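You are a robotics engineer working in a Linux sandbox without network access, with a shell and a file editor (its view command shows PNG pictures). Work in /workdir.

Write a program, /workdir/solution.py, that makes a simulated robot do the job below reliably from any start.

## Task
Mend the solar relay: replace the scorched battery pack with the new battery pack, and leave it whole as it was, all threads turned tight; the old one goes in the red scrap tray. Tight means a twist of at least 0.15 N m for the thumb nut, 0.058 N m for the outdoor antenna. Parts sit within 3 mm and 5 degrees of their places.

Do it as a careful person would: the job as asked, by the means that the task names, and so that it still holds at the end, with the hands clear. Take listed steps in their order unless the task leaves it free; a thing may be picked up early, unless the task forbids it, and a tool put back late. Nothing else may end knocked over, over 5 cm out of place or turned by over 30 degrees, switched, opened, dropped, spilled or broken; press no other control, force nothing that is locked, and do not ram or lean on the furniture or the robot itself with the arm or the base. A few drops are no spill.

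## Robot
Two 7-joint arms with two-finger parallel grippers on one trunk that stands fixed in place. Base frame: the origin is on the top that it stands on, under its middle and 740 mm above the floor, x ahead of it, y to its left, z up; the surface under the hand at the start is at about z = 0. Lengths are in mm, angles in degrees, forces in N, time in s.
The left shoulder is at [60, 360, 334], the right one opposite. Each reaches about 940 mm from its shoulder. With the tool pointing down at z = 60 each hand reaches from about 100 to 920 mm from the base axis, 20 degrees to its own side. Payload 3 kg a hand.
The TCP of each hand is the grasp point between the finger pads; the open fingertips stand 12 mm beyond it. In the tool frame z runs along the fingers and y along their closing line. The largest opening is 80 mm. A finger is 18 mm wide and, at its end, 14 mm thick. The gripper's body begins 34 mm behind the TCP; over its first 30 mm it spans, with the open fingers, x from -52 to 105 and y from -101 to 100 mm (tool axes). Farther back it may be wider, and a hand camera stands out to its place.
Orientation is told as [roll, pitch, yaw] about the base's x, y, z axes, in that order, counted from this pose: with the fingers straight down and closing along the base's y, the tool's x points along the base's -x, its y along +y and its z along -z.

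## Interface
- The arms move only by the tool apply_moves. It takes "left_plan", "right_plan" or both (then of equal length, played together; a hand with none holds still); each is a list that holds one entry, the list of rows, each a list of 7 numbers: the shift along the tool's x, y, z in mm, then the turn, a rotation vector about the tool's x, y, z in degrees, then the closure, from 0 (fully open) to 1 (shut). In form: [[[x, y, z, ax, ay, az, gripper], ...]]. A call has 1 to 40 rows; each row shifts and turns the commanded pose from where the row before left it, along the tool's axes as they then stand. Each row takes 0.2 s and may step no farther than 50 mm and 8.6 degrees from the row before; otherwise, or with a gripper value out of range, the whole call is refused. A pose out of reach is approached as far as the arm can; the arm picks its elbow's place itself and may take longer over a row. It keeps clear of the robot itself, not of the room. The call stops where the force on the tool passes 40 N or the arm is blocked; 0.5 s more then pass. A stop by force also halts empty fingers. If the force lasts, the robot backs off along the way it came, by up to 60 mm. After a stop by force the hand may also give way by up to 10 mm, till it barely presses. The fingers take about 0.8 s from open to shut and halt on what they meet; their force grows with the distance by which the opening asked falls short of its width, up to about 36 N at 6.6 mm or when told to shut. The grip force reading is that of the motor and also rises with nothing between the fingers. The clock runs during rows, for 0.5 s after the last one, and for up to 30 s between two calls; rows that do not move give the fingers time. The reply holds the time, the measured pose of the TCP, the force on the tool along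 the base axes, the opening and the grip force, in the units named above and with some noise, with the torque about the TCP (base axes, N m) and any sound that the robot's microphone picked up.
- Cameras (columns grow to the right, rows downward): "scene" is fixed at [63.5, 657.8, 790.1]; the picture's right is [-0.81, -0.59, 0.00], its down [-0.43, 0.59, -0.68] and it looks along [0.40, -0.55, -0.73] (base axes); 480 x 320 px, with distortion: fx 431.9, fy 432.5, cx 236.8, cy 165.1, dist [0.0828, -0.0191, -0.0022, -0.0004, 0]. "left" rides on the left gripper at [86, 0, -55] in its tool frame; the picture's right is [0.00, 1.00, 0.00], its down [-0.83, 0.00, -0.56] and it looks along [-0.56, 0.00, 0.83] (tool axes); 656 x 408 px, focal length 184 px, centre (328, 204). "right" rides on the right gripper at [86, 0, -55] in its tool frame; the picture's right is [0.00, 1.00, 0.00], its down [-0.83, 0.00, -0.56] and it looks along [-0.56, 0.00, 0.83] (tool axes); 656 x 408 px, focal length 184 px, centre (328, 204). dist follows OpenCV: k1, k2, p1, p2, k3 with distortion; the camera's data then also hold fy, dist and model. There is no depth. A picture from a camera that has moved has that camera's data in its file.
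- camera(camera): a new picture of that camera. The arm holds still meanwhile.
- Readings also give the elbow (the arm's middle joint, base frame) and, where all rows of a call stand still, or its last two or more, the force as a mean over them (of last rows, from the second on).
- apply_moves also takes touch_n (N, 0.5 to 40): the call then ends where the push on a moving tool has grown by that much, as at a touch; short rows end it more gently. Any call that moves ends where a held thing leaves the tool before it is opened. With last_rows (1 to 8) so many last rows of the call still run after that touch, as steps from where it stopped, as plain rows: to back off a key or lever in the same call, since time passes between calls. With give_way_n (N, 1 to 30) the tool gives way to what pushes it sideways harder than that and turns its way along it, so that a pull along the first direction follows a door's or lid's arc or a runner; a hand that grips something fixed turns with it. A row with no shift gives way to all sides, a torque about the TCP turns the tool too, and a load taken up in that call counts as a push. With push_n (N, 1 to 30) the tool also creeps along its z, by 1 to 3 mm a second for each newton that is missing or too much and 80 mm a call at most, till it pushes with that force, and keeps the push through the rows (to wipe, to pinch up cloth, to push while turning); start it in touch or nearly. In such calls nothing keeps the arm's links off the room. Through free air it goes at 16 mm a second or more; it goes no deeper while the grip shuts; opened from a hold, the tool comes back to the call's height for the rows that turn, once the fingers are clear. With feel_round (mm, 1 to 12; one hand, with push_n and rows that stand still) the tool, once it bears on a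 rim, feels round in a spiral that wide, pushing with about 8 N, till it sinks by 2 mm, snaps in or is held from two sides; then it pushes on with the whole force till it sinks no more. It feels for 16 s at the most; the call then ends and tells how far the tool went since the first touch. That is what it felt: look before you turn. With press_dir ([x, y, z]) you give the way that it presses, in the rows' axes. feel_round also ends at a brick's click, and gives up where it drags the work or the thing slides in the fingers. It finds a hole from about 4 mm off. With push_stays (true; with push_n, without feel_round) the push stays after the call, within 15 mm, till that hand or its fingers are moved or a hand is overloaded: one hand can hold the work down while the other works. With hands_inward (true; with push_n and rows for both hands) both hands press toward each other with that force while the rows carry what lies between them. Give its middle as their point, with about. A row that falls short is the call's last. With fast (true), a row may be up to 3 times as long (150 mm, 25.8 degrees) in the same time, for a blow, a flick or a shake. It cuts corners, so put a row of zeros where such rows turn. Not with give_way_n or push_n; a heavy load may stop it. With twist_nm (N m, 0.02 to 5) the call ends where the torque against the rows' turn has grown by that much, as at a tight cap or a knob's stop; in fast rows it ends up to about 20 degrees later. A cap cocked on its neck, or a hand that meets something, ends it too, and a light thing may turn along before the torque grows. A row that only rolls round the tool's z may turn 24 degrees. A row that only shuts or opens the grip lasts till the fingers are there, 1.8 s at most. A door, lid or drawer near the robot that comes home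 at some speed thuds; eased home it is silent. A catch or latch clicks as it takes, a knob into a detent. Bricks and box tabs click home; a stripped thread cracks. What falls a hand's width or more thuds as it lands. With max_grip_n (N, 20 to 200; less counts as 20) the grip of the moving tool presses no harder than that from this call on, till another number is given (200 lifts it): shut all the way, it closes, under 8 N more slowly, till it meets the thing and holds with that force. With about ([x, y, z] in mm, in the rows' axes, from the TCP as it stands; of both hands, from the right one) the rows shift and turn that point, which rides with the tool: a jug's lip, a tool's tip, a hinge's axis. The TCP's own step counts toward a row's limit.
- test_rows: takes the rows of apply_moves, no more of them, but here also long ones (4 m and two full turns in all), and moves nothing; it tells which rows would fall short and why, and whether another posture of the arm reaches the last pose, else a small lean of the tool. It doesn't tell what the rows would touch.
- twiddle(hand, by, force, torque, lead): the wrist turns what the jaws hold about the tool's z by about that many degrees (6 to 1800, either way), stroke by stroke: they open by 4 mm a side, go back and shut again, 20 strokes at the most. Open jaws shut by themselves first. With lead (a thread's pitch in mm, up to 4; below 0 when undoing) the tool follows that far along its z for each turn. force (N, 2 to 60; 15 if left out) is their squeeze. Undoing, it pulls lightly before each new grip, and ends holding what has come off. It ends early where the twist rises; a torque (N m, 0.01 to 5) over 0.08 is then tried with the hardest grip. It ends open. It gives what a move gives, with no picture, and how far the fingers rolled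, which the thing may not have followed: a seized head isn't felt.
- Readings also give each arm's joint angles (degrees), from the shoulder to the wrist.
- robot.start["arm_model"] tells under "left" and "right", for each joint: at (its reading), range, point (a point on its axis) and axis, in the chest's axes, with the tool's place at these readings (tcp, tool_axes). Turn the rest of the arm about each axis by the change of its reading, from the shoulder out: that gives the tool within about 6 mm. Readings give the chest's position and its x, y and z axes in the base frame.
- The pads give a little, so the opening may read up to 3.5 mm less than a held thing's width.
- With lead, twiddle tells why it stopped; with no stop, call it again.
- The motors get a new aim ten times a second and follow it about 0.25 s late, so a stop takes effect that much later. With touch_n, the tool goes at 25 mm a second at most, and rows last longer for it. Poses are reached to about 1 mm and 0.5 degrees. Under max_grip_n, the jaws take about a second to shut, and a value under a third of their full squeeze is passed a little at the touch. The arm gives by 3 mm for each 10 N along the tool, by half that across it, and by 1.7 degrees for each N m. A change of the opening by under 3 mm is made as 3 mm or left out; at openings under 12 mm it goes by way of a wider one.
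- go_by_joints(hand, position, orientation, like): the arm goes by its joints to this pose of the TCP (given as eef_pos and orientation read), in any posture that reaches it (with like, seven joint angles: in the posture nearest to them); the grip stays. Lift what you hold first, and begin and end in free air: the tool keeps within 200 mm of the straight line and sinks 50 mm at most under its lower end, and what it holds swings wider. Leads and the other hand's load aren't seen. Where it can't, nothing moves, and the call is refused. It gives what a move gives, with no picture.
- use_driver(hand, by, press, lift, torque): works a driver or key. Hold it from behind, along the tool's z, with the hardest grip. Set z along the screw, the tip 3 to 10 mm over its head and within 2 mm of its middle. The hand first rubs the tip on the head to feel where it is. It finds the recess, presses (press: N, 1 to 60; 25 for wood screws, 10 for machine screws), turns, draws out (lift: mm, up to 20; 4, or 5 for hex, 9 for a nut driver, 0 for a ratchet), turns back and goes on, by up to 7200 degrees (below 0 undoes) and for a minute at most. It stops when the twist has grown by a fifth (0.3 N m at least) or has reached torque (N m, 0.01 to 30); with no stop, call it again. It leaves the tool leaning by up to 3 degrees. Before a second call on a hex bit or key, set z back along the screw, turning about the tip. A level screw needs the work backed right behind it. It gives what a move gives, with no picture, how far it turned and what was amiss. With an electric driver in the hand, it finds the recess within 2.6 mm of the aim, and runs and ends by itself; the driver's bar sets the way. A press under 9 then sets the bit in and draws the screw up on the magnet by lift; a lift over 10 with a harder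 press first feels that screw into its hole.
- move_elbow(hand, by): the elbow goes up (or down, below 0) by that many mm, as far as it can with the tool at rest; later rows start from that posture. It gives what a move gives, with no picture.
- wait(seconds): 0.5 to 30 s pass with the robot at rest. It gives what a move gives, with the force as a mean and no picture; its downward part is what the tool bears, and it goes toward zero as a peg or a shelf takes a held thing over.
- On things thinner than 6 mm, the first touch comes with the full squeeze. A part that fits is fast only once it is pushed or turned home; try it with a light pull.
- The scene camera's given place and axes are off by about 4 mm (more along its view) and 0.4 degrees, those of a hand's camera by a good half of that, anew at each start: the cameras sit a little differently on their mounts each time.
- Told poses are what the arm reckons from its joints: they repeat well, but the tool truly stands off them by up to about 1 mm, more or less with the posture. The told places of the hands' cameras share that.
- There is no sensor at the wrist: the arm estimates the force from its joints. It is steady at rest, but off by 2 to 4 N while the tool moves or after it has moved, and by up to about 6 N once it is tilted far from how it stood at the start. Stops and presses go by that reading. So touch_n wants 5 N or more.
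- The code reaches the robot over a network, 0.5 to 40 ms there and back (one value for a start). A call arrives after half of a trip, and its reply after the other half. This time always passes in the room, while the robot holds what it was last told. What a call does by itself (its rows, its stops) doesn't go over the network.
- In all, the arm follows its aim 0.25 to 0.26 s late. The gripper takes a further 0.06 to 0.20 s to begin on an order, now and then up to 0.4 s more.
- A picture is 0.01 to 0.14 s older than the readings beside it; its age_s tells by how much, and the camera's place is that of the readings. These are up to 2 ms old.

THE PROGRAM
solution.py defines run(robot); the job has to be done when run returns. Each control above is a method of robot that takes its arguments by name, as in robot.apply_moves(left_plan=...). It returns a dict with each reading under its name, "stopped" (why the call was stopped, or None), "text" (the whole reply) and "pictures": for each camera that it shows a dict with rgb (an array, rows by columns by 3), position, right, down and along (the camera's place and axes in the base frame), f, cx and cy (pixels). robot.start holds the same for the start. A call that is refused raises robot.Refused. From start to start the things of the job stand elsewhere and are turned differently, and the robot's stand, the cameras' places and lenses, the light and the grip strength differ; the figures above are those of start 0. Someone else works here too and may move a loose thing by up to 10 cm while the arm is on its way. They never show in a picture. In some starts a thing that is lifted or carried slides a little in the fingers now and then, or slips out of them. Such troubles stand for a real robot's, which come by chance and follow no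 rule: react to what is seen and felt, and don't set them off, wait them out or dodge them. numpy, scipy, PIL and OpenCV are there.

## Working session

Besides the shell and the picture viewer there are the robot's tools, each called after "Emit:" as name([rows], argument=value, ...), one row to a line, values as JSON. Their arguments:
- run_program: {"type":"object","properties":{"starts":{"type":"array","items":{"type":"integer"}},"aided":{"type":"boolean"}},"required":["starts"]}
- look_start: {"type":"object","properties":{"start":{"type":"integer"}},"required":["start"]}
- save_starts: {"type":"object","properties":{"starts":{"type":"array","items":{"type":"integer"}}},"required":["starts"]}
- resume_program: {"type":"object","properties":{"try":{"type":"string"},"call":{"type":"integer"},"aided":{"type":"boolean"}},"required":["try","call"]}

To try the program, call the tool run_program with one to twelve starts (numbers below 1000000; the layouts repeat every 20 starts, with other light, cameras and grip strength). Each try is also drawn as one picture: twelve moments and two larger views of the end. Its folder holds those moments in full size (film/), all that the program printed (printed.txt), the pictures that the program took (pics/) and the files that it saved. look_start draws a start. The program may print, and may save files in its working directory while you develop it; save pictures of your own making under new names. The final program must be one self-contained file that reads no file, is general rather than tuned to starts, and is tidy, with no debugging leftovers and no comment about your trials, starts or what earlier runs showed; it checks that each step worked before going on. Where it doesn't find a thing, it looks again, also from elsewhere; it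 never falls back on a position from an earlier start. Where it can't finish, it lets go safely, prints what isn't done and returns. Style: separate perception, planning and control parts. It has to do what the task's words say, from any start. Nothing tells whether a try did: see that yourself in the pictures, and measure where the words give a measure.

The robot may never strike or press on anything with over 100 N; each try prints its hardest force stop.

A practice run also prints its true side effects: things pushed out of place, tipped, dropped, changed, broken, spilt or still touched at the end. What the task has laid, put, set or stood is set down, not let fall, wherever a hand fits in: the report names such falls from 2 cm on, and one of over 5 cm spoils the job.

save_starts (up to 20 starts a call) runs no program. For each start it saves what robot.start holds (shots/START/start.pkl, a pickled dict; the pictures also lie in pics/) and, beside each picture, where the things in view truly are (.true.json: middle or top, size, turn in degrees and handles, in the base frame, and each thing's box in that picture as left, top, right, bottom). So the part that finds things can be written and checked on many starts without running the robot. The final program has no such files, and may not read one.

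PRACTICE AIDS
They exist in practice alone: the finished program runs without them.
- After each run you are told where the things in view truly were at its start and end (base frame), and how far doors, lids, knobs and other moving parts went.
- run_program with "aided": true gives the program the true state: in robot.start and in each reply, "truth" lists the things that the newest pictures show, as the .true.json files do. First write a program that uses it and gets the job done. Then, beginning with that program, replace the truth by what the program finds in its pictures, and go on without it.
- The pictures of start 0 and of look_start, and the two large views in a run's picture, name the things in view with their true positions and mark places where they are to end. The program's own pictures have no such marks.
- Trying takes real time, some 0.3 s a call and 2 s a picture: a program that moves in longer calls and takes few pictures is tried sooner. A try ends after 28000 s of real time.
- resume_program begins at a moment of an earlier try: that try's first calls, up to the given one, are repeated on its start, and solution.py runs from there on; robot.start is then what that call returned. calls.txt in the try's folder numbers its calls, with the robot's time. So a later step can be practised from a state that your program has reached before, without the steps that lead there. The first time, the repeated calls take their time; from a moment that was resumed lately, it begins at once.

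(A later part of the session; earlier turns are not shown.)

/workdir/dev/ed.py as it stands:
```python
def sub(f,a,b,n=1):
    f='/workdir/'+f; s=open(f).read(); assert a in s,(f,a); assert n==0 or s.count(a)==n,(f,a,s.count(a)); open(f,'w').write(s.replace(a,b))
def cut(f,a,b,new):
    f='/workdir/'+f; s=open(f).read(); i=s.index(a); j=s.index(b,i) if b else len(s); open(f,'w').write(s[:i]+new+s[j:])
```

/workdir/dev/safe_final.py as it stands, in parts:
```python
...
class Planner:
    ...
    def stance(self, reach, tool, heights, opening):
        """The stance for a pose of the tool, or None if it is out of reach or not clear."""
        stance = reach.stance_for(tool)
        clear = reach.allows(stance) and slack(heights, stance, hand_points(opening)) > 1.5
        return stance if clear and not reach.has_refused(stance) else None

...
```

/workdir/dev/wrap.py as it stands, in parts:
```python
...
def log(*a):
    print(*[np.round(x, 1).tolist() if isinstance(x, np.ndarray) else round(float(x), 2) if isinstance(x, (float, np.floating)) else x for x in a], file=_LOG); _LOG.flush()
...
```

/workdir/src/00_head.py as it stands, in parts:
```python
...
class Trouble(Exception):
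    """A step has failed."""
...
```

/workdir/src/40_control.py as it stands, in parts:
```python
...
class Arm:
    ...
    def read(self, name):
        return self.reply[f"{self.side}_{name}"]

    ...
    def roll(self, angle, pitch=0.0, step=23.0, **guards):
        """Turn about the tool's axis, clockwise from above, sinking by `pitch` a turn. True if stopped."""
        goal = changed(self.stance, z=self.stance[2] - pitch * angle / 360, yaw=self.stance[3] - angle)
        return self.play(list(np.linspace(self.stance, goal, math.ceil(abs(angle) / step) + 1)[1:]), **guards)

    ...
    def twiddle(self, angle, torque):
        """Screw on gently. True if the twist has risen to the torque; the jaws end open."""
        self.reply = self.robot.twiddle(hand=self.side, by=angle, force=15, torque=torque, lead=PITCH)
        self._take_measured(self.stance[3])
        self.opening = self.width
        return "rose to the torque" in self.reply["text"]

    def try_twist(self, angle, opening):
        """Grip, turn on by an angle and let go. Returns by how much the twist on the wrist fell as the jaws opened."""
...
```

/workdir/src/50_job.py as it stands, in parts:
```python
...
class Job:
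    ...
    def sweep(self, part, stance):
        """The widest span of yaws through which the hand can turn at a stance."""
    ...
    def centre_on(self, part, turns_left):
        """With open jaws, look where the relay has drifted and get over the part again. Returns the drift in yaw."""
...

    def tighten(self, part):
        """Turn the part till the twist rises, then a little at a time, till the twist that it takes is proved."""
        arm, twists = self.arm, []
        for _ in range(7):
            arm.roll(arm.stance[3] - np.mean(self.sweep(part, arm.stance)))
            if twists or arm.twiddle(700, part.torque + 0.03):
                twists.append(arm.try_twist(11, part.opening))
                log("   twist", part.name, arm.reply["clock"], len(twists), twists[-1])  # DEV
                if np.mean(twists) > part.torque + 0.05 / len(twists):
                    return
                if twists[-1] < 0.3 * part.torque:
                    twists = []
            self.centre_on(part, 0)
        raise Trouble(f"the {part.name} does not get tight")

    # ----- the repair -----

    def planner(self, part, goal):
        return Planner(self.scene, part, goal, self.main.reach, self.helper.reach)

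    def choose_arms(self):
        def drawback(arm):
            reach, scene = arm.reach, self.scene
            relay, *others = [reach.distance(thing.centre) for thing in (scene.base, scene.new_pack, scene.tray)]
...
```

```bash
cd /workdir; awk '/^===== 18/,0' runs/047_start1115/log.txt | grep -v gap | cut -c1-200 | head -90; grep -h "twist antenna" runs/04[47]_*/log.txt | awk '{printf "%s:%s ", $4,$5}'; echo;  grep -h "twist thumb" runs/04[47]_*/log.txt | awk '{printf "%s:%s ", $5,$6}'
```

```text
===== 18 antenna relay call 495 t 806
  plan pick table True [428.1, -108.0, 71.0, 75.0, -0.0, 0.0] 0 9.6
#496 test 
#497 ap r 808.7 429.1 -107.5 126.1 | 0.2 0.1 75.1 F 0.6 0.9 1.3 T -0.05 w 22.0 J -15 -43
#498 pic 92
   follow antenna q 0.91 e 1.0 n 100 moved [0.1, -0.3, 0.0] 0.9 tilt 0.0
#499 ap r 809.8 428.0 -108.4 116.3 | 0.1 -0.2 75.1 F 1.5 1.9 -1.1 T -0.08 w 22.0 J -14 -44
#500 ap r 812.1 427.6 -108.6 71.3 | 0.1 -0.2 75.1 F -0.1 0.7 1.5 T -0.06 w 22.0 J -11 -48 touch=7
#501 pic 93
   follow antenna q 0.95 e 1.0 n 100 moved [-0.2, -0.2, 0.0] -2.2 tilt 0.0
#502 ap r 813.3 427.6 -108.6 71.4 | 0.1 -0.2 75.1 F -0.12 0.72 1.58 T -0.06 w 9.5 J -11 -48
  plan put relay [334.5, 104.4, 138.0, 158.1, -0.0, 0.0] 0.0
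#503 test 
#504 ap r 817.0 334.7 104.7 159.1 | -0.1 -0.1 157.8 F 1.0 0.8 0.2 T 0.0 w 9.5 J 5 -97
#505 pic 94
   held antenna q 0.97 e 1.0 n 100 moved [0.1, 0.2, 0.2] -0.0 tilt 0.1
   in hand [0.1, -0.3, 70.8] [-0.0, 0.0, -0.1]
   follow cover q 0.83 e 0.89 n 100 moved [-0.7, -0.7, 0.0] -0.1 tilt 0.0
#506 ap r 818.0 333.9 103.1 152.4 | -0.1 -0.1 157.7 F 1.4 2.5 0.6 T 0.13 w 9.5 J 5 -97
#507 ap r 820.5 334.4 103.5 141.2 | 0.0 -0.3 157.8 F 0.2 0.2 0.3 T 0.02 w 9.5 J 5 -97 touch=5 stopped in row 9 (right hand): TOUCH
   touch True 0.43 [0.5, 0.1, 3.4]
#508 ap r 823.0 333.5 103.2 141.0 | 0.0 0.2 78.2 F -1.8 -2.6 1.6 T -0.02 w 9.5 J -4 -20
#509 ap r 824.0 333.9 104.0 141.0 | -0.1 -0.1 78.0 F -0.52 -0.32 0.11 T 0.01 w 17.5 J -4 -20
#510 ap r 824.7 333.9 104.0 141.0 | -0.1 -0.1 78.0 F -0.51 -0.76 -0.51 T 0.0 w 21.7 J -4 -20
#511 pic 95
   thread antenna q 0.86 e 0.92 n 100 moved [0.0, 0.8, 0.0] -7.4 tilt 0.0
#512 ap r 826.1 333.9 104.0 140.9 | -0.1 -0.1 78.0 F -0.5 -0.8 -0.5 T 0.0 w 21.7 J -4 -20
#513 ap r 827.0 333.8 104.1 141.0 | -0.1 -0.1 78.0 F -0.31 -0.64 -0.43 T 0.0 w 9.5 J -4 -20
#514 ap r 829.6 334.2 104.1 140.6 | -0.1 -0.1 -37.6 F 2.4 1.3 0.4 T -0.03 w 9.5 J -21 90 twist=0.24
#515 ap r 830.9 333.5 104.8 140.4 | -0.1 -0.1 -37.6 F 0.3 0.6 -0.3 T -0.11 w 21.7 J -21 90
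#516 ap r 834.1 334.0 104.4 140.2 | 0.0 0.2 -113.3 F -0.6 1.1 -0.4 T 0.06 w 21.7 J 20 -180
#517 ap r 835.0 334.3 104.6 140.4 | 0.0 0.3 -113.8 F 1.6 0.7 -1.2 T 0.01 w 9.5 J 19 -180
#518 ap r 838.1 334.2 104.9 139.7 | -0.1 0.0 -37.7 F -0.2 1.4 0.5 T 0.1 w 9.5 J -23 89 twist=0.24
#519 ap r 839.1 334.2 104.8 139.7 | -0.1 0.0 -37.6 F 0.0 1.0 0.5 T 0.1 w 22.4 J -22 89
#520 ap r 842.2 333.5 104.9 139.7 | 0.1 0.1 -113.1 F 1.4 1.4 0.6 T -0.02 w 22.4 J 19 -181
#521 ap r 843.4 333.9 104.9 139.9 | 0.1 0.1 -113.4 F 3.4 1.1 -1.6 T 0.03 w 9.5 J 19 -180
#522 ap r 846.5 334.4 105.0 139.1 | -0.1 0.1 -37.7 F 0.5 0.8 0.1 T -0.07 w 9.5 J -21 90 twist=0.24
#523 ap r 847.5 334.4 105.0 139.1 | -0.1 0.1 -37.7 F 1.2 0.6 0.1 T -0.07 w 21.7 J -21 90
#524 ap r 850.6 333.9 104.6 139.0 | -0.1 0.1 -113.0 F -0.4 -0.4 -0.6 T 0.12 w 21.7 J 19 -181
#525 ap r 851.5 334.1 104.4 138.8 | -0.1 0.1 -113.7 F -0.1 0.9 -0.8 T 0.12 w 9.5 J 19 -180
#526 ap r 853.1 334.9 105.2 138.8 | -0.1 0.1 145.5 F 1.8 3.7 -0.6 T 0.13 w 9.5 J 4 -85 twist=0.24
#527 ap r 854.4 334.3 104.1 138.8 | -0.1 0.1 145.8 F -0.5 1.5 -1.5 T 0.07 w 22.4 J 4 -85
#528 pic 96
   thread antenna q 0.85 e 0.91 n 100 moved [1.6, 0.3, 0.0] -0.3 tilt 0.0
#529 ap r 855.9 336.0 104.9 138.4 | 0.0 0.1 145.9 F -0.2 0.6 -1.5 T 0.06 w 22.4 J 4 -85
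#530 ap r 856.9 335.9 104.9 138.2 | 0.0 0.0 103.8 F 1.1 0.5 -0.8 T 0.02 w 22.4 J -1 -45
#531 tw r 882.8 335.7 104.3 136.9 | -0.2 0.3 99.1 F 0.1 0.99 -1.44 T 0.0 w 17.9 J -2 -40 by=700 force=15 torqu=0.088 lead=1.0 fingers rolled: 217.0 strokes: 4 stopped: the twist at the wrist rose to t
#532 ap r 883.9 335.7 104.3 136.9 | -0.2 0.3 99.1 F 0.13 0.93 -1.45 T 0.0 w 9.5 J -2 -40
#533 ap r 885.7 335.6 104.3 136.9 | -0.1 0.3 88.5 F -0.2 2.6 -1.5 T 0.07 w 9.5 J -3 -30
#534 ap r 886.8 335.6 104.2 136.8 | -0.1 0.3 88.0 F 0.01 2.08 -1.74 T -0.02 w 22.4 J -3 -29
   twist antenna 886.8 1 0.09
#535 ap r 887.6 335.7 104.2 136.8 | -0.1 0.3 88.0 F 0.05 1.91 -1.81 T -0.02 w 22.4 J -3 -29
#536 pic 97
   thread antenna q 0.9 e 0.96 n 100 moved [0.4, 0.1, 0.0] 0.1 tilt 0.0
#537 ap r 889.0 336.3 104.9 137.8 | -0.1 0.3 88.0 F 0.7 0.4 -1.6 T -0.02 w 22.4 J -3 -29
#538 ap r 889.8 336.0 105.3 138.9 | -0.1 -0.3 104.7 F -0.9 0.1 -1.8 T -0.07 w 22.4 J 0 -46
#539 ap r 891.0 336.0 104.7 138.2 | -0.1 -0.2 104.3 F -2.1 -0.3 1.2 T 0.01 w 9.5 J 0 -45
#540 ap r 892.7 336.3 104.2 138.3 | 0.0 -0.1 93.5 F -1.1 -1.9 -0.2 T 0.04 w 9.5 J -2 -35
#541 ap r 893.7 336.0 104.1 138.2 | 0.0 -0.1 93.5 F 0.8 0.12 -1.19 T -0.03 w 22.4 J -2 -35
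   twist antenna 893.7 2 0.07
#542 ap r 894.4 336.0 104.2 138.2 | 0.0 -0.1 93.5 F 1.28 0.6 -1.33 T -0.03 w 22.4 J -2 -35
#543 pic 98
   thread antenna q 0.89 e 0.95 n 100 moved [-0.0, 0.2, 0.0] -8.0 tilt 0.0
#544 ap r 895.8 336.0 104.2 138.2 | 0.0 -0.1 93.5 F 1.4 0.6 -1.4 T -0.03 w 22.4 J -2 -35
#545 ap r 896.5 336.1 104.1 138.1 | 0.0 -0.1 104.5 F 0.3 -0.1 -2.5 T -0.03 w 22.4 J 0 -45
#546 ap r 897.7 335.8 105.0 138.3 | 0.0 -0.1 104.4 F 0.7 0.6 -1.5 T -0.09 w 9.5 J 0 -45
#547 ap r 899.4 335.8 105.3 138.3 | 0.0 -0.1 93.3 F -0.4 -1.6 0.4 T -0.02 w 9.5 J -1 -34
#548 ap r 900.4 335.8 105.3 138.2 | 0.0 -0.1 93.2 F -0.14 -1.46 0.22 T -0.06 w 22.4 J -1 -34
   twist antenna 900.4 3 0.04
#549 ap r 901.1 335.8 105.3 138.2 | 0.0 -0.1 93.3 F -0.06 -1.4 0.17 T -0.06 w 22.4 J -1 -34
#550 pic 99
   thread antenna q 0.86 e 0.93 n 100 moved [0.1, 0.0, 0.0] 8.0 tilt 0.0
#551 ap r 902.5 335.8 105.3 138.2 | 0.0 -0.1 93.3 F -0.1 -1.4 0.1 T -0.06 w 22.4 J -1 -34
#552 ap r 903.2 336.2 105.0 138.1 | 0.0 -0.1 104.3 F 0.7 1.0 -0.7 T -0.04 w 22.4 J 1 -45
#553 ap r 904.2 335.9 104.9 138.1 | 0.0 -0.1 104.3 F -0.2 0.5 -0.9 T -0.01 w 9.5 J 1 -45
#554 ap r 905.9 335.8 105.1 138.1 | 0.0 0.0 93.7 F 0.0 -0.8 -1.4 T -0.05 w 9.5 J 0 -35
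#555 ap r 906.9 335.8 105.1 138.0 | 0.0 0.0 93.2 F -0.01 -0.51 -1.36 T -0.1 w 22.4 J 0 -34
   twist antenna 906.9 4 0.05
#556 ap r 907.6 335.8 105.1 138.0 | 0.0 0.0 93.2 F -0.02 -0.43 -1.38 T -0.1 w 22.4 J 0 -34
#557 pic 100
   thread antenna q 0.85 e 0.92 n 100 moved [0.0, 0.1, 0.0] 7.8 tilt 0.0
#558 ap r 909.0 335.8 105.1 138.0 | 0.0 0.0 93.2 F -0.1 -0.4 -1.4 T -0.1 w 22.4 J 0 -34
#559 ap r 909.7 335.8 105.2 138.0 | 0.0 0.0 104.6 F 1.4 0.4 -0.2 T -0.03 w 22.4 J 1 -45
#560 ap r 910.7 335.8 105.0 137.9 | 0.0 0.0 104.6 F 0.29 0.41 -0.25 T -0.04 w 9.5 J 1 -45
#561 ap r 912.4 335.9 105.0 137.9 | 0.1 0.0 93.7 F 0.0 0.7 0.5 T 0.04 w 9.5 J -2 -35
#562 ap r 913.7 335.9 105.0 137.9 | 0.1 0.0 93.2 F 0.03 -0.23 0.68 T 0.0 w 22.4 J -2 -35
   twist antenna 913.7 5 0.04
#563 ap r 914.5 335.9 105.0 137.9 | 0.1 0.0 93.2 F 0.08 -0.33 0.66 T 0.01 w 22.4 J -2 -35
#564 pic 101
   thread antenna q 0.86 e 0.92 n 100 moved [0.1, 0.0, 0.0] -0.0 tilt 0.0
1:0.13 1:0.17 1:0.15 1:0.11 1:0.21 1:0.11 1:0.2 1:0.18 1:0.16 1:0.14 1:0.06 2:0.13 1:0.07 2:0.17 1:0.14 1:0.09 2:0.07 3:0.04 4:0.05 5:0.04 6:0.05 7:0.09 1:0.13 1:0.25 1:0.18 1:0.1 2:0.06 3:0.05 4:0.08 1:0.16 
1:0.3 1:0.36 1:0.29 1:0.27 1:0.14 2:0.26 1:0.28 1:0.3 1:0.05 2:0.01 1:0.26 1:0.25 1:0.29 1:0.49 1:0.49 1:0.29 1:0.45 1:0.3 1:0.17 2:0.09 3:0.15 4:0.36 1:0.3 1:0.3 1:0.19 2:0.03 1:0.01 1:0.35 1:0.29 1:0.34 1:0.39 1:0.26 1:0.35 1:0.12 2:0.02 1:0.29 1:0.28 1:0.27 1:0.26 1:0.27 1:0.14 2:0.19 3:0.3 1:0.29 1:0.24 1:0.15 2:0.2 3:0.33 1:0.39 1:0.29 1:0.37 1:0.3 1:0.21 
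```

```bash
cd /workdir; grep -n "^53[0-2]\b\|^ *53[0-2] " runs/047_start1115/calls.txt | cut -c1-400; grep -h "tw r\|tw l" runs/047_start111[0-9]/log.txt | sed 's/.*by=/by=/' | cut -c1-200 | grep 0.088; cat dev/wrap.py | head -70
```

```text
530:530 856.9 s apply_moves
531:531 882.8 s twiddle
532:532 883.9 s apply_moves
by=700 force=15 torqu=0.088 lead=1.0 fingers rolled: 216.0 strokes: 4 stopped: the twist at the wrist rose to the torque asked for
by=700 force=15 torqu=0.088 lead=1.0 fingers rolled: 235.0 strokes: 4 stopped: the twist at the wrist rose to the torque asked for
by=700 force=15 torqu=0.088 lead=1.0 fingers rolled: 231.0 strokes: 4 stopped: the twist at the wrist rose to the torque asked for
by=700 force=15 torqu=0.088 lead=1.0 fingers rolled: 221.0 strokes: 4 stopped: the twist at the wrist rose to the torque asked for
by=700 force=15 torqu=0.088 lead=1.0 fingers rolled: 217.0 strokes: 4 stopped: the twist at the wrist rose to the torque asked for
by=700 force=15 torqu=0.088 lead=1.0 fingers rolled: 297.0 strokes: 4 stopped: the twist at the wrist rose to the torque asked for
by=700 force=15 torqu=0.088 lead=1.0 fingers rolled: 231.0 strokes: 4 stopped: the twist at the wrist rose to the torque asked for
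by=700 force=15 torqu=0.088 lead=1.0 fingers rolled: 209.0 strokes: 4 stopped: the twist at the wrist rose to the torque asked for
by=700 force=15 torqu=0.088 lead=1.0 fingers rolled: 228.0 strokes: 4 stopped: the twist at the wrist rose to the torque asked for


# ---- development only ----
import pickle as _pk, time as _tm
_LOG = open('log.txt', 'w')
def log(*a):
    print(*[np.round(x, 1).tolist() if isinstance(x, np.ndarray) else round(float(x), 2) if isinstance(x, (float, np.floating)) else x for x in a], file=_LOG); _LOG.flush()
_NAMES = {'relay': 'relay base', 'cover': 'solar cover', 'tray': 'red scrap tray', 'new pack': 'new batt', 'old pack': 'scorched', 'board': 'board', 'sleeve': 'sleeve', 'clamp': 'clamp', 'thumb nut': 'thumb nut', 'antenna': 'antenna'}
_HALF = {'relay': 38, 'cover': 37.5, 'tray': 12, 'new pack': 10, 'old pack': 10, 'board': 6, 'sleeve': 7, 'clamp': 7.5, 'thumb nut': 8, 'antenna': 48}
def report(tag, name, fit, thing):
    c = fit.pose @ (0, 0, _HALF[name]); out = []
    ts = [t for t in PROXY.truth or [] if _NAMES[name] in t['name'] and 'centre' in t]
    if ts:
        t = min(ts, key=lambda t: np.linalg.norm(c - t['centre']))
        out = ['ERR', c - t['centre'], round(wrap(fit.pose.yaw - t['yaw'], thing.model.period), 1) if thing.model.period else '-', 'tilt', t['tilt']]
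    log('  ', tag, name, 'q', fit.quality, 'e', fit.edges, 'n', fit.count, 'moved', fit.pose.t - thing.pose.t, round(fit.move.yaw, 1), 'tilt', round(fit.pose.tilt, 1), *out)
def snapshot(job, view):
    s = job.scene
    PROXY.pics[-1].update(mount=(view.mount.error.R, view.mount.error.t), base=(s.base.pose.R, s.base.pose.t), tray=(s.tray.pose.R, s.tray.pose.t), leaflet=s.leaflet and (s.leaflet.pose.R, s.leaflet.pose.t), parts=[(p.where, p.pose.R, p.pose.t) for p in s.parts])
    _pk.dump(PROXY.pics, open('pics.pkl', 'wb'))
class _Proxy:
    def __init__(s, r):
        s.r = r; s.start = r.start; s.Refused = r.Refused; s.n = 0; s.last = r.start; s.truth = r.start.get('truth', []); s.pics = []
    def __getattr__(s, name):
        f = getattr(s.r, name)
        def call(**k):
            try: rep = f(**k); s.n += 1
            except s.Refused as e: log('REFUSED', name, str(e)[:300]); raise
            if 'truth' in rep: s.truth = rep['truth']
            if name == 'camera':
                h = k['camera']; p = rep['pictures'][h]
                s.pics.append(dict(n=s.n, side=h, position=list(p['position']), truth=rep.get('truth'), pos=s.last.get(h+'_eef_pos'), ori=s.last.get(h+'_orientation'), w=s.last.get(h+'_grip_width')))
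                log(f'#{s.n} pic {len(s.pics) - 1}')
            elif name == 'test_rows':
                log(f'#{s.n} test', '' if 'fall short' not in rep['text'] else rep['text'][:400])
            else:
                s.last = rep
                h = k.get('hand') or ('left' if 'left_plan' in k else 'right' if 'right_plan' in k else getattr(s, 'h', 'right')); s.h = h
                ex = [x[:200].replace("the force on the tool changed by as much as was asked; the commanded pose now lies on the row's line, as far along as the tool got", 'TOUCH') for x in rep['text'].split('\n') if not x.startswith(('clock', 'left_', 'right_', 'chest', 'left joints', 'right joints'))]
                log(f'#{s.n}', name[:2], h[0], rep['clock'], *rep[h+'_eef_pos'], '|', *rep[h+'_orientation'], 'F', *rep.get(h+'_mean force', rep[h+'_contact_force']), 'T', rep[h+'_wrist_torque'][2], 'w', rep[h+'_grip_width'], 'J', round(rep[h+'_joint angles'][2]), round(rep[h+'_joint angles'][6]), *[f'{a[:5]}={b}' for a, b in k.items() if 'plan' not in a and a != 'hand'], *ex)
            return rep
        return call
import io as _io, base64 as _b64, zlib as _zl
LAST = 99
RESUME = None
class _Pk(_pk.Pickler):
    def persistent_id(s, o):
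        if isinstance(o, _Proxy): return 'PROXY'
        if isinstance(o, Model):
            return next((k for k, v in globals().items() if v is o), None)
        if isinstance(o, type) and globals().get(o.__name__) is o: return o.__name__
class _Un(_pk.Unpickler):
    def persistent_load(s, k): return globals()[k]
_bring, _step = Job.bring, [0]
def _brought(job, part, goal, *a):
    if a: log('== make room', part.name); return _bring(job, part, goal, *a)
    _step[0] += 1
    if RESUME and _step[0] < RESUME[0]: return
    if _step[0] > LAST: raise Trouble('enough')
    f = _io.BytesIO()
    for a in job.arms: a.reply = {k: v for k, v in a.reply.items() if k not in ('pictures', 'arm_model', 'truth')}
    for p in job.scene.parts: p.__dict__.pop('leaning_grips', None)
    _Pk(f).dump(job.__dict__)
    _pk.dump((_step[0], PROXY.n, _b64.b64encode(_zl.compress(f.getvalue()))), open(f'step{_step[0]}.pkl', 'wb'))
    log('=====', _step[0], part.name, goal, 'call', PROXY.n, 't', round(PROXY.last['clock']))
    _bring(job, part, goal)
Job.bring = _brought
_run = run
def run(robot):
    global PROXY
```

```bash
cd /workdir; cat > solution.py <<'E'
import numpy as np
def run(robot):
    def mv(rows,**k):
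        r=robot.apply_moves(right_plan=[rows],**k); return r
    def T(r): return r['right_wrist_torque'][2]
    O=1-22/80
    def trial(angle,step,g,**k):
        n=int(np.ceil(angle/step))
        a=mv([[0,0,0,0,0,0,g]])
        b=mv([[0,0,0,0,0,angle/n,g]]*n,**k)
        c=robot.wait(seconds=0.5); c2=robot.wait(seconds=2)
        d=mv([[0,0,0,0,0,0,O]])
        e=robot.wait(seconds=0.5)
        done=a['right_orientation'][2]-d['right_orientation'][2]
        print(angle,step,'grip' if g==1 else 'free',k,'T',T(a),T(b),T(c),T(c2),'open',T(d),T(e),'| twist %.2f'%(T(b)-T(d)),'gf',b['right_gripper_force'],'w',b['right_grip_width'],'done %.1f'%done,(b['stopped'] or '')[:60],b['text'].partition('heard')[2][:30])
        mv([[0,0,0,0,0,-done/3,O]]*3)
    for g in (1,O):
        for angle,step in ((11,2),(11,2),(11,6),(22,2),(22,8),(44,8),(44,22),(5,1)):
            trial(angle,step,g)
    for _ in range(3): trial(30,3,1,twist_nm=0.07)
    for _ in range(3): trial(30,3,O,twist_nm=0.07)
    for tq in (0.088,0.12,0.16):
        r=robot.twiddle(hand='right',by=60,force=15,torque=tq,lead=1.0); print(tq,[l for l in r['text'].split('\n') if not l.startswith(('left','right','chest'))])
E
```

```text
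(no output)
```

Emit:
resume_program(try="047_start1115", call=531)

```text
start 1115: the program ran to its end; ended at 1114 s after 157 calls; force stops 0; side effects: none; picture: runs/048_start1115/film.png
truly, at the start (base frame, mm): relay base middle [319.0, 29.0, 38.0], turned -82.0 degrees; solar cover middle [319.0, 29.0, 47.0], turned -82.0 degrees; new battery pack middle [445.0, 34.0, 10.0], turned 46.0 degrees; thumb nut middle [312.0, 73.0, 75.0], turned -82.0 degrees; thumb nut middle [325.0, -14.0, 75.0], turned -82.0 degrees; outdoor antenna middle [334.0, 102.0, 115.0], turned -82.0 degrees; red scrap tray top [533.0, -307.0, 4.0], turned -121.0 degrees; leaflet middle [610.0, 44.0, 133.0], turned -92.0 degrees; red scrap tray middle [533.0, -307.0, 12.0], turned -121.0 degrees
truly, at the end (base frame, mm): relay base middle [321.0, 32.0, 38.0], turned -82.0 degrees; solar cover middle [321.0, 32.0, 47.0], turned -82.0 degrees; new battery pack middle [321.0, 32.0, 20.0], turned -81.0 degrees; thumb nut middle [315.0, 75.0, 75.0], turned -66.0 degrees; thumb nut middle [328.0, -12.0, 75.0], turned -146.0 degrees; outdoor antenna middle [337.0, 105.0, 115.0], turned 128.0 degrees; scorched battery pack middle [533.0, -306.0, 14.0], turned -121.0 degrees; red scrap tray top [533.0, -307.0, 4.0], turned -121.0 degrees; leaflet middle [610.0, 44.0, 133.0], turned -92.0 degrees
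 0.05 gf 36.3 w 9.5 done 11.4  
22 2 grip {} T -0.21 0.07 0.04 0.01 open -0.04 -0.04 | twist 0.11 gf 36.3 w 9.5 done 21.9  
22 8 grip {} T 0.07 0.05 -0.02 -0.03 open -0.09 -0.09 | twist 0.14 gf 35.6 w 9.5 done 22.3  
44 8 grip {} T -0.06 0.12 0.07 0.1 open 0.09 0.09 | twist 0.03 gf 36.3 w 9.5 done 43.8  
44 22 grip {} T -0.08 0.1 0.01 -0.01 open -0.03 -0.03 | twist 0.13 gf 35.9 w 9.5 done 44.4  
5 1 grip {} T -0.15 0.01 -0.06 -0.06 open -0.15 -0.14 | twist 0.16 gf 36.3 w 9.5 done 5.2  
11 2 free {} T -0.15 0.01 0.01 0.01 open 0.01 0.0 | twist 0.00 gf 0.1 w 21.7 done 10.6  
11 2 free {} T -0.08 -0.05 -0.05 -0.06 open -0.05 -0.06 | twist 0.00 gf 0.1 w 21.7 done 10.8  
11 6 free {} T 0.07 -0.14 -0.14 -0.14 open -0.14 -0.15 | twist 0.00 gf 0.0 w 21.7 done 11.0  
22 2 free {} T -0.1 -0.15 -0.15 -0.15 open -0.16 -0.16 | twist 0.01 gf 0.0 w 21.7 done 21.8  
22 8 free {} T -0.08 -0.06 -0.07 -0.07 open -0.07 -0.08 | twist 0.01 gf 0.1 w 21.7 done 21.8  
44 8 free {} T -0.07 -0.04 -0.04 -0.05 open -0.05 -0.06 | twist 0.01 gf 0.0 w 21.7 done 43.8  
44 22 free {} T 0.07 0.08 0.06 0.06 open 0.06 0.06 | twist 0.02 gf 0.0 w 21.7 done 44.1  
5 1 free {} T -0.05 0.0 -0.01 0.0 open -0.01 0.0 | twist 0.01 gf 0.1 w 21.7 done 4.6  
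30 3 grip {'twist_nm': 0.07} T -0.12 -0.19 -0.14 -0.13 open -0.11 -0.11 | twist -0.08 gf 35.9 w 9.5 done 0.4 stopped in row 2 (right hand): the torque grew by the amount 
30 3 grip {'twist_nm': 0.07} T -0.13 -0.24 -0.17 -0.16 open -0.14 -0.14 | twist -0.10 gf 36.1 w 9.5 done 0.1 stopped in row 2 (right hand): the torque grew by the amount 
30 3 grip {'twist_nm': 0.07} T -0.15 -0.17 -0.14 -0.11 open -0.12 -0.12 | twist -0.05 gf 35.8 w 9.5 done 0.4 stopped in row 2 (right hand): the torque grew by the amount 
30 3 free {'twist_nm': 0.07} T -0.14 -0.02 -0.02 -0.02 open -0.02 -0.02 | twist 0.00 gf 0.0 w 21.7 done 3.8 stopped in row 3 (right hand): the torque grew by the amount 
30 3 free {'twist_nm': 0.07} T -0.12 -0.03 -0.04 -0.03 open -0.03 -0.03 | twist 0.00 gf 0.1 w 21.7 done 17.5 stopped in row 7 (right hand): the torque grew by the amount 
30 3 free {'twist_nm': 0.07} T -0.07 -0.1 -0.1 -0.1 open -0.1 -0.1 | twist 0.00 gf 0.1 w 21.7 done 29.7  
0.088 ['clock: 1094.3', 'fingers rolled: 2.0', 'strokes: 2', 'stopped: the twist at the wrist rose to the torque asked for']
0.12 ['clock: 1105.5', 'fingers rolled: 2.0', 'strokes: 2', 'stopped: the twist at the wrist rose to the torque asked for']
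0.16 ['clock: 1113.6', 'fingers rolled: 60.0', 'strokes: 1']
```

```bash
cd /workdir; cat runs/048_start1115/printed.txt | head -8; grep -h "twist antenna" -B4 runs/044_start110[0-5]/log.txt | grep -v gap | cut -c1-130 | head -40
```

```text
11 2 grip {} T 0.0 0.08 -0.01 -0.06 open -0.07 -0.07 | twist 0.15 gf 36.3 w 9.5 done 11.0  
11 2 grip {} T -0.05 0.0 -0.07 -0.05 open -0.08 -0.08 | twist 0.08 gf 36.2 w 9.5 done 11.0  
11 6 grip {} T -0.05 -0.05 -0.1 -0.09 open -0.1 -0.09 | twist 0.05 gf 36.3 w 9.5 done 11.4  
22 2 grip {} T -0.21 0.07 0.04 0.01 open -0.04 -0.04 | twist 0.11 gf 36.3 w 9.5 done 21.9  
22 8 grip {} T 0.07 0.05 -0.02 -0.03 open -0.09 -0.09 | twist 0.14 gf 35.6 w 9.5 done 22.3  
44 8 grip {} T -0.06 0.12 0.07 0.1 open 0.09 0.09 | twist 0.03 gf 36.3 w 9.5 done 43.8  
44 22 grip {} T -0.08 0.1 0.01 -0.01 open -0.03 -0.03 | twist 0.13 gf 35.9 w 9.5 done 44.4  
5 1 grip {} T -0.15 0.01 -0.06 -0.06 open -0.15 -0.14 | twist 0.16 gf 36.3 w 9.5 done 5.2  
#525 tw r 835.2 449.6 78.4 139.0 | -0.1 0.0 102.2 F 0.43 0.03 -1.68 T 0.13 w 17.7 J 4 -52 by=700 force=15 torqu=0.088 lead=1.0 fin
#526 ap r 836.3 449.6 78.4 139.0 | -0.1 0.0 102.2 F 0.35 0.11 -1.61 T 0.13 w 9.3 J 4 -52
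#527 ap r 838.0 449.7 78.5 139.0 | -0.1 0.0 91.6 F 0.1 -0.5 -0.5 T 0.32 w 9.3 J 3 -42
#528 ap r 838.9 449.7 78.5 139.0 | -0.1 0.0 91.6 F -0.16 -0.27 -0.66 T 0.19 w 22.3 J 3 -42
   twist antenna 838.9 1 0.13
--
#586 tw r 936.3 282.4 161.1 137.3 | 0.1 -0.1 121.1 F 1.42 2.59 1.83 T -0.12 w 17.6 J 20 -47 by=700 force=15 torqu=0.088 lead=1.0 f
#587 ap r 937.4 282.4 161.2 137.3 | 0.1 -0.1 121.1 F 1.55 2.67 1.95 T -0.11 w 9.6 J 20 -47
#588 ap r 939.1 282.5 161.0 137.3 | 0.0 -0.2 110.6 F 0.0 0.4 3.0 T 0.15 w 9.6 J 18 -37
#589 ap r 940.1 282.4 161.0 137.3 | 0.0 -0.2 110.0 F -0.41 0.91 2.96 T -0.02 w 22.4 J 18 -36
   twist antenna 940.1 1 0.17
--
#524 tw r 847.0 343.8 96.2 138.7 | -0.1 0.3 113.5 F 1.17 -0.85 0.57 T 0.09 w 17.5 J 0 -55 by=700 force=15 torqu=0.088 lead=1.0 fin
#525 ap r 847.9 343.8 96.2 138.7 | -0.1 0.3 113.5 F 1.07 -0.79 0.58 T 0.1 w 9.5 J 0 -55
#526 ap r 849.7 344.0 96.0 138.7 | 0.0 0.3 102.7 F 0.5 -0.5 1.1 T 0.33 w 9.5 J -1 -45
#527 ap r 850.6 344.0 96.0 138.6 | 0.0 0.3 102.6 F 0.36 -0.14 0.74 T 0.18 w 22.5 J -1 -45
   twist antenna 850.6 1 0.15
--
#631 tw r 951.5 190.4 211.1 137.5 | 0.0 0.3 139.0 F 0.02 0.13 -0.03 T 0.15 w 17.8 J 32 -47 by=700 force=15 torqu=0.088 lead=1.0 fi
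#632 ap r 952.9 190.4 211.1 137.5 | 0.0 0.3 139.0 F -0.01 0.1 0.01 T 0.16 w 9.4 J 32 -47
#633 ap r 954.6 190.3 211.1 137.5 | 0.0 0.3 128.1 F 1.5 0.6 -0.4 T 0.23 w 9.8 J 30 -37
#634 ap r 955.5 190.3 211.1 137.5 | 0.0 0.3 128.1 F 1.35 0.31 -0.4 T 0.12 w 21.7 J 30 -37
   twist antenna 955.5 1 0.11
--
#601 tw r 963.1 402.1 222.6 138.1 | 0.0 -0.7 108.8 F 0.26 -0.89 0.39 T -0.04 w 17.7 J 19 -41 by=700 force=15 torqu=0.088 lead=1.0 
#602 ap r 964.0 402.1 222.6 138.1 | 0.0 -0.7 108.8 F 0.35 -0.86 0.34 T -0.06 w 9.5 J 19 -41
#603 ap r 965.7 401.9 222.7 138.1 | 0.0 -0.7 98.2 F -0.8 -0.7 1.3 T 0.19 w 9.6 J 17 -31
#604 ap r 966.6 401.9 222.7 138.1 | 0.0 -0.7 97.6 F -0.51 -0.9 1.27 T -0.02 w 21.6 J 17 -30
   twist antenna 966.6 1 0.21
```

```bash
cd /workdir; grep -l "twist thumb nut .* 2 0.0" runs/04[47]_*/log.txt; for f in $(grep -l "twist thumb nut .* 2 0.03" runs/04[47]_*/log.txt); do grep -v gap $f | grep -B22 -A32 "twist thumb nut .* 2 0.03" | cut -c1-215; done
```

```text
runs/044_start1103/log.txt
runs/044_start1108/log.txt
runs/047_start1110/log.txt
runs/047_start1114/log.txt
#405 ap l 619.6 432.8 -57.9 82.3 | 0.2 0.1 124.5 F 0.8 0.5 -0.3 T 0.01 w 32.6 J 36 -165
#406 ap l 622.7 432.9 -58.0 82.1 | 0.0 0.3 49.1 F -1.3 0.0 -0.5 T 0.01 w 32.6 J -16 87
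#407 ap l 623.6 432.8 -57.7 82.1 | 0.1 0.3 48.6 F -2.2 1.5 -0.5 T 0.05 w 24.1 J -16 87
#408 ap l 624.5 432.9 -57.9 82.0 | 0.1 0.1 5.4 F 0.8 -2.1 -1.8 T 0.07 w 24.1 J -9 48 twist=0.24
#409 ap l 625.9 432.9 -57.9 82.0 | 0.1 0.1 5.2 F -0.8 -0.6 -1.8 T 0.08 w 32.0 J -9 48
#410 pic 78
   thread thumb nut q 0.67 e 0.71 n 100 moved [-0.1, 0.3, 0.0] -0.6 tilt 0.0
#411 ap l 627.2 432.9 -57.9 82.0 | 0.1 0.1 5.2 F -0.8 -0.6 -1.9 T 0.07 w 32.0 J -9 48
#412 ap l 628.8 432.4 -58.0 82.0 | 0.3 0.1 -94.0 F -1.3 -0.4 -0.1 T 0.01 w 32.0 J 11 -39
#413 tw l 654.9 433.2 -59.0 81.9 | 0.0 0.1 -99.1 F -0.57 0.46 0.11 T 0.12 w 39.1 J 16 -41 by=700 force=15 torqu=0.18 lead=1.0 fingers rolled: 220.0 strokes: 4 stopped: the twist at the wrist rose to the torque asked
#414 ap l 656.0 433.3 -59.0 81.9 | 0.0 0.1 -99.1 F -0.46 0.35 0.25 T 0.13 w 24.1 J 16 -41
#415 ap l 657.7 432.9 -59.0 81.8 | 0.0 0.1 -110.0 F 0.2 0.4 0.9 T 0.21 w 24.1 J 18 -50
#416 ap l 658.6 432.9 -59.0 81.8 | 0.0 0.1 -110.1 F 0.11 0.38 0.54 T 0.02 w 32.0 J 18 -50
   twist thumb nut 658.6 1 0.19
#417 ap l 659.3 432.9 -59.0 81.8 | 0.0 0.1 -110.1 F 0.09 0.42 0.47 T 0.02 w 32.0 J 18 -50
#418 pic 79
   thread thumb nut q 0.72 e 0.81 n 100 moved [1.2, -0.1, -0.0] 8.9 tilt 0.0
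#419 ap l 660.5 433.6 -57.7 82.0 | 0.0 0.1 -110.1 F 0.0 0.7 0.3 T 0.04 w 32.0 J 18 -50
#420 ap l 661.3 433.9 -57.6 81.9 | 0.0 0.1 -93.2 F -1.0 0.9 -1.5 T 0.01 w 32.0 J 15 -36
#421 ap l 662.2 433.6 -57.7 81.9 | 0.0 0.1 -93.2 F -2.4 0.9 -0.4 T -0.02 w 24.5 J 15 -35
#422 ap l 663.9 433.4 -57.8 82.0 | 0.0 0.0 -104.1 F -0.2 -0.5 -1.2 T -0.01 w 24.1 J 18 -45
#423 ap l 664.8 433.4 -57.8 81.9 | 0.0 0.0 -104.4 F -0.32 -0.18 -1.33 T -0.04 w 32.3 J 18 -45
   twist thumb nut 664.8 2 0.03
#424 ap l 665.5 433.4 -57.8 81.9 | 0.0 0.0 -104.4 F -0.3 -0.12 -1.31 T -0.05 w 32.3 J 18 -45
#425 pic 80
   thread thumb nut q 0.78 e 0.86 n 100 moved [-0.1, -0.2, 0.0] -8.1 tilt 0.0
#426 ap l 666.7 433.7 -58.0 81.3 | 0.0 0.0 -104.4 F 0.1 0.3 -0.4 T 0.01 w 32.3 J 18 -45
#427 ap l 667.4 434.2 -57.5 81.2 | 0.0 0.0 -93.4 F 0.6 0.4 -1.5 T 0.05 w 32.3 J 16 -36
#428 tw l 678.5 433.6 -58.2 81.1 | 0.0 0.0 -94.9 F -0.61 1.52 -0.89 T 0.03 w 38.8 J 16 -37 by=700 force=15 torqu=0.18 lead=1.0 fingers rolled: 2.0 strokes: 2 stopped: the twist at the wrist rose to the torque asked 
#429 ap l 679.6 433.6 -58.2 81.1 | 0.0 -0.1 -94.9 F -0.61 1.6 -0.67 T -0.04 w 24.5 J 16 -37
#430 ap l 681.3 433.5 -58.2 81.1 | 0.0 0.0 -105.3 F -1.9 2.2 1.1 T 0.09 w 24.1 J 18 -46
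#431 ap l 682.2 433.4 -58.2 81.0 | 0.0 0.0 -105.6 F -0.92 0.64 -0.91 T 0.08 w 32.3 J 18 -46
   twist thumb nut 682.2 1 0.01
#432 ap l 682.9 433.4 -58.2 81.1 | 0.0 0.0 -105.6 F -1.27 0.51 -0.91 T 0.07 w 32.3 J 18 -46
#433 pic 81
   thread thumb nut q 0.77 e 0.85 n 100 moved [0.2, -0.1, 0.0] 0.0 tilt 0.0
#434 ap l 684.2 433.4 -58.2 81.1 | 0.0 0.0 -105.6 F -1.2 0.5 -0.9 T 0.07 w 32.3 J 18 -46
#435 ap l 684.9 433.9 -57.3 82.2 | 0.0 -0.1 -92.8 F -0.8 0.1 -1.0 T 0.0 w 32.3 J 16 -35
#436 tw l 697.2 433.6 -57.4 82.2 | -0.1 0.0 -111.2 F -0.46 0.31 0.23 T -0.01 w 38.8 J 20 -51 by=700 force=15 torqu=0.18 lead=1.0 fingers rolled: 17.0 strokes: 2 stopped: the twist at the wrist rose to the torque ask
#437 ap l 698.2 433.8 -57.5 82.4 | 0.0 0.0 -111.2 F -0.67 -0.28 0.39 T -0.13 w 24.1 J 20 -51
#438 ap l 699.9 433.8 -57.4 82.4 | 0.0 0.0 -121.6 F 0.4 -1.2 -0.2 T 0.38 w 24.1 J 22 -60
#439 ap l 701.3 433.8 -57.4 82.3 | 0.0 0.0 -122.1 F -0.02 -1.6 -0.22 T 0.03 w 32.0 J 22 -61
   twist thumb nut 701.3 1 0.35
#440 ap l 702.0 433.8 -57.4 82.3 | 0.0 0.0 -122.1 F -0.2 -1.72 -0.25 T 0.04 w 32.0 J 22 -61
#441 ap l 703.3 433.5 -57.8 108.1 | 0.0 0.0 -122.1 F -1.2 -0.6 -2.0 T -0.01 w 32.0 J 24 -62
#442 pic 82
   follow cover q 0.87 e 0.93 n 100 moved [-0.1, 0.3, 0.0] 0.0 tilt 0.0
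   seated thumb nut q 0.89 e 0.95 n 100 moved [-0.0, -0.1, -0.3] 1.1 tilt 0.7
===== 17 thumb nut relay call 442 t 703
  plan pick table True [332.2, 52.1, 14.5, -90.0, -0.0, 0.0] 0 24.4
#443 test 
#444 ap l 705.8 332.3 52.9 59.5 | -0.1 0.0 -90.2 F -1.5 -0.4 -1.0 T 0.1 w 32.0 J 19 -28
#445 pic 83
   follow thumb nut q 0.89 e 0.97 n 100 moved [-0.3, 0.2, 0.0] -1.7 tilt 0.0
#446 ap l 706.8 331.3 52.2 59.4 | -0.1 0.0 -89.7 F -0.4 -0.5 -1.0 T 0.07 w 32.0 J 18 -28
```

```bash
cd /workdir; cat > /tmp/e.py <<'E'
exec(open('/workdir/dev/ed.py').read())
cut('src/50_job.py','    def tighten(','    # ----- the repair','''    def tighten(self, part):
        """Turn the part till the twist rises, then a little at a time, till the twist that it takes is proved.

        That takes one reading well over the mark or two just over it; a reading falls short where the pads slip.
        """
        arm, twists = self.arm, [0]
        for _ in range(8):
            arm.roll(arm.stance[3] - np.mean(self.sweep(part, arm.stance)))
            if twists[-1] > 0.3 * part.torque or arm.twiddle(700, part.torque + 0.03):
                twists.append(arm.try_twist(11, part.opening))
                log("   twist", part.name, arm.reply["clock"], len(twists) - 1, twists[-1])  # DEV
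                if max(twists) > part.torque + 0.05 or sorted(twists)[-2] > part.torque:
                    return
            self.centre_on(part, 0)
        raise Trouble(f"the {part.name} could not be proved tight")

''')
E
python3 /tmp/e.py; awk '/^===== 4 /,/^===== 5 /' runs/044_start1107/log.txt | grep -v gap | cut -c1-330 | head -60
```

```text
===== 4 cover table call 177 t 299
  plan pick relay True [262.5, -134.2, 81.0, -22.1, -0.0, 0.0] 0 13.9
#178 test 
#179 ap l 302.5 262.6 -133.7 125.8 | -0.2 0.0 -22.0 F -0.5 0.3 0.7 T 0.03 w 32.1 J -18 38
#180 pic 26
   follow cover q 0.91 e 0.93 n 100 moved [1.2, 0.8, 0.0] 0.3 tilt 0.0
#181 ap l 303.5 263.5 -133.5 125.7 | -0.2 0.0 -21.5 F -1.1 0.2 -0.6 T 0.05 w 32.1 J -18 39
#182 ap l 305.8 263.9 -133.7 80.9 | -0.2 0.0 -21.5 F -1.4 0.7 0.7 T -0.01 w 32.1 J -15 36 touch=7
#183 pic 27
   follow cover q 0.71 e 0.75 n 100 moved [0.1, -0.7, 0.0] -0.0 tilt 0.0
#184 ap l 306.8 263.9 -133.6 81.0 | -0.2 0.1 -21.5 F -1.31 0.87 0.8 T -0.05 w 13.8 J -15 36
#185 ap l 308.9 263.4 -133.3 159.0 | -0.2 0.1 -21.5 F -1.2 0.7 -2.7 T -0.16 w 13.8 J -18 41
  plan put table [-100.0, -188.0, 71.0, -70.0, -0.0, 0.0] 0.0
   way refused
#186 test 
#187 ap l 312.6 251.2 -102.5 220.3 | 0.2 -0.2 -112.3 F -0.5 -0.1 -2.2 T 0.01 w 13.8 J -7 -45
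#188 test left hand would fall short: row 6, 7, 8, 9, 10, 12 (row 6: the arm would meet the other arm; short by 14.0 mm and 1.0 degrees; another posture of the arm reaches the last pose)
RETRY cover
  plan put table [-68.0, -156.0, 71.0, -90.0, -0.0, 0.0] 0.0
#189 test left hand would fall short: row 9, 11, 13 (row 9: the arm would meet the robot's body; short by 32.0 mm and 2.0 degrees; another posture of the arm reaches the last pose)
#190 test left hand would fall short: row 18, 20 (row 18: the arm would meet the robot's body; short by 33.0 mm and 4.0 degrees; another posture of the arm reaches the last pose)
   way refused
#191 test 
#192 ap l 313.9 250.9 -102.2 220.1 | 0.1 -0.2 -112.5 F -1.4 0.6 -2.3 T -0.07 w 13.8 J -7 -45
#193 test left hand would fall short: row 9, 11, 13 (row 9: the arm would meet the robot's body; short by 32.0 mm and 2.0 degrees; another posture of the arm reaches the last pose)
#194 test left hand would fall short: row 18, 20 (row 18: the arm would meet the robot's body; short by 33.0 mm and 4.0 degrees; another posture of the arm reaches the last pose)
RETRY cover
  plan put table [-100.0, -188.0, 71.0, -30.0, -0.0, 0.0] 0.0
#195 test left hand would fall short: row 6, 7, 8, 9, 11 (row 6: the arm would meet the other arm; short by 30.0 mm and 5.0 degrees; another posture of the arm reaches the last pose)
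   way refused
#196 test 
#197 ap l 315.2 250.2 -101.9 220.4 | 0.1 -0.2 -112.7 F -0.8 0.3 -2.4 T -0.09 w 13.8 J -7 -45
#198 test left hand would fall short: row 6, 7, 8, 9, 11 (row 6: the arm would meet the other arm; short by 30.0 mm and 5.0 degrees; another posture of the arm reaches the last pose)
RETRY cover
  plan put table [-100.0, -156.0, 71.0, -90.0, -0.0, 0.0] 0.0
#199 test left hand would fall short: row 10, 12, 13, 15 (row 10: the arm would meet the robot's body; short by 29.0 mm and 2.0 degrees; another posture of the arm reaches the last pose)
#200 test left hand would fall short: row 19, 21, 22 (row 19: the arm would meet the robot's body; short by 31.0 mm and 3.0 degrees; another posture of the arm reaches the last pose)
   way refused
#201 test 
#202 ap l 316.6 251.0 -102.1 219.9 | 0.1 -0.2 -112.7 F 0.2 0.1 -1.7 T 0.0 w 13.8 J -7 -45
#203 test left hand would fall short: row 10, 12, 13, 15 (row 10: the arm would meet the robot's body; short by 29.0 mm and 2.0 degrees; another posture of the arm reaches the last pose)
#204 test left hand would fall short: row 19, 21, 22, 24 (row 19: the arm would meet the robot's body; short by 29.0 mm and 3.0 degrees; another posture of the arm reaches the last pose)
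RETRY cover
  plan put table [-100.0, -172.0, 71.0, -270.0, -0.0, 0.0] 0.0
   way refused
#205 test 
#206 ap l 318.0 251.0 -102.1 219.9 | 0.1 -0.2 -112.7 F 0.0 0.0 -1.5 T 0.0 w 13.8 J -7 -45
RETRY cover
  plan put table [444.0, 356.0, 71.0, -30.0, -0.0, 0.0] 0.0
#207 test 
#208 ap l 323.5 444.2 356.4 97.1 | 0.1 -0.1 -29.9 F -1.6 0.3 -2.0 T 0.07 w 13.8 J -38 -36
#209 pic 28
   held cover q 0.8 e 0.82 n 100 moved [-0.8, 0.2, 0.1] 0.0 tilt 0.5
   in hand [0.7, -0.1, 70.9] [89.9, 0.3, -0.4]
#210 ap l 324.4 444.0 356.4 96.8 | -0.3 -0.4 -30.1 F -1.0 0.0 -1.3 T 0.0 w 13.8 J -38 -37
#211 ap l 327.0 443.7 356.7 71.4 | -0.3 -0.4 -30.1 F -0.1 -0.5 -0.9 T 0.08 w 13.8 J -33 -49 touch=5 stopped in row 10 (left hand): TOUCH
   touch True 0.49
#212 ap l 327.9 444.5 356.2 71.3 | -0.3 -0.4 -30.1 F -0.56 -0.17 -0.47 T -0.01 w 21.8 J -33 -49
#213 ap l 329.2 443.6 357.5 115.9 | -0.3 -0.4 -30.1 F -1.2 -0.3 -0.7 T -0.03 w 21.8 J -46 -30
#214 pic 29
```

```bash
cd /workdir; awk '/^===== 5 /,/^===== 6 /' runs/044_start1103/log.txt | grep -v gap | grep "plan\|test\|RETRY" | cut -c1-230; grep -h "plan put table" runs/04[47]_*/log.txt | tr -d '[],' | awk '$4<170{print $4,$5,$6}' | sort -n | tr '\n' ';'; echo; cat dev/jitter.py; grep -h "way refused" -B3 runs/04[47]_*/log.txt | grep "plan " | cut -c1-100
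```

```text
  plan pick relay True [184.3, 129.3, 63.3, 108.2, -0.0, 0.0] 0 22.9
#212 test 
  plan put table [-100.0, 180.0, 15.3, 100.0, -0.0, 0.0] 0.0
#220 test right hand would fall short: row 10, 11, 13 (row 10: the arm would meet the robot's body; short by 29.0 mm and 1.0 degrees; another posture of the arm reaches the last pose)
#221 test right hand would fall short: row 16, 17 (row 16: the arm would meet the robot's body; short by 30.0 mm and 3.0 degrees; another posture of the arm reaches the last pose)
#222 test 
#224 test right hand would fall short: row 9, 10, 12 (row 9: the arm would meet the robot's body; short by 31.0 mm and 2.0 degrees; another posture of the arm reaches the last pose)
#225 test right hand would fall short: row 18, 19, 21 (row 18: the arm would meet the robot's body; short by 29.0 mm and 3.0 degrees; another posture of the arm reaches the last pose)
RETRY board
  plan put table [-100.0, 196.0, 15.3, 140.0, -0.0, 0.0] 0.0
#226 test 
RETRY board
  plan put table [188.0, -60.0, 15.3, 120.0, -0.0, 0.0] 0.0
#228 test 
-100.0 -156.0 71.0;-100.0 -172.0 71.0;-100.0 -188.0 71.0;-100.0 -188.0 71.0;-100.0 180.0 15.3;-100.0 180.0 17.3;-100.0 180.0 17.3;-100.0 180.0 17.3;-100.0 180.0 17.3;-100.0 180.0 71.0;-100.0 196.0 15.3;-100.0 196.0 17.3;-100.0 196.0 17.3;-68.0 -156.0 71.0;-68.0 164.0 17.3;124.0 -124.0 17.3;124.0 132.0 17.3;124.0 132.0 71.0;156.0 148.0 71.0;
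exec(open('/workdir/dev/plan.py').read().split("if __name__")[0])
def one(a):
    s,seed,shift,yaw=a; rng=np.random.default_rng(1000*s+seed); j=job(s); sc=j.scene; out=''; b0=sc.base.pose
    for k,(p,g) in enumerate([(p,'table') for p in sc.parts[:-2]]+[(sc.old_pack,'tray')]+[(p,'relay') for p in [sc.new_pack]+sc.parts[:-2][::-1]]):
        if k in (0,3,16): sc.place_relay(Pose.flat(*(b0.t[:2]+rng.uniform(-shift,shift,2)),0,b0.yaw+rng.uniform(-yaw,yaw)))
        try: o=sim(j,p,g)
        except Trouble as e: o=f' TROUBLE {e}'
        if re.search('NOP|LOOP|TROUBLE',o): return f'{s}:{seed} step {k+1} {o} relay {sc.base.pose.t[:2]} {sc.base.pose.yaw:.0f} was {b0.t[:2]} {b0.yaw:.0f}'
        m=re.search(r'sw(\d+)',o)
        if m and int(m[1])<100: out+=f' step{k+1} sw{m[1]}'
    return out and f'{s}:{seed} {out}'
import re
if __name__=='__main__':
    from multiprocessing import Pool
    n,shift,yaw=map(int,sys.argv[1:4]); L=list(map(int,sys.argv[4:])) or range(20)
    for r in Pool(2).imap(one,[(s,k,shift,yaw) for s in L for k in range(n)]):
        if r: print(r,flush=True)
  plan put table [-100.0, 180.0, 15.3, 100.0, -0.0, 0.0] 0.0
  plan put table [-100.0, 196.0, 15.3, 140.0, -0.0, 0.0] 0.0
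  plan put table [-100.0, -188.0, 71.0, -70.0, -0.0, 0.0] 0.0
  plan put table [-68.0, -156.0, 71.0, -90.0, -0.0, 0.0] 0.0
  plan put table [-100.0, -188.0, 71.0, -30.0, -0.0, 0.0] 0.0
  plan put table [-100.0, -156.0, 71.0, -90.0, -0.0, 0.0] 0.0
  plan put table [-100.0, -172.0, 71.0, -270.0, -0.0, 0.0] 0.0
  plan put table [-100.0, 180.0, 71.0, 90.0, -0.0, 0.0] 0.0
  plan put table [-100.0, 180.0, 17.3, 40.0, -0.0, 0.0] 0.0
  plan put table [-100.0, 180.0, 17.3, 80.0, -0.0, 0.0] 0.0
  plan put table [-100.0, 180.0, 17.3, 120.0, -0.0, 0.0] 0.0
  plan put table [-68.0, 164.0, 17.3, 20.0, -0.0, 0.0] 0.0
  plan put table [-100.0, 196.0, 17.3, 160.0, -0.0, 0.0] 0.0
  plan put table [-100.0, 180.0, 17.3, 280.0, -0.0, 0.0] 0.0
  plan pick table True [150.1, 213.1, 24.1, 107.9, -0.0, 18.0] 319.0 38.8
```

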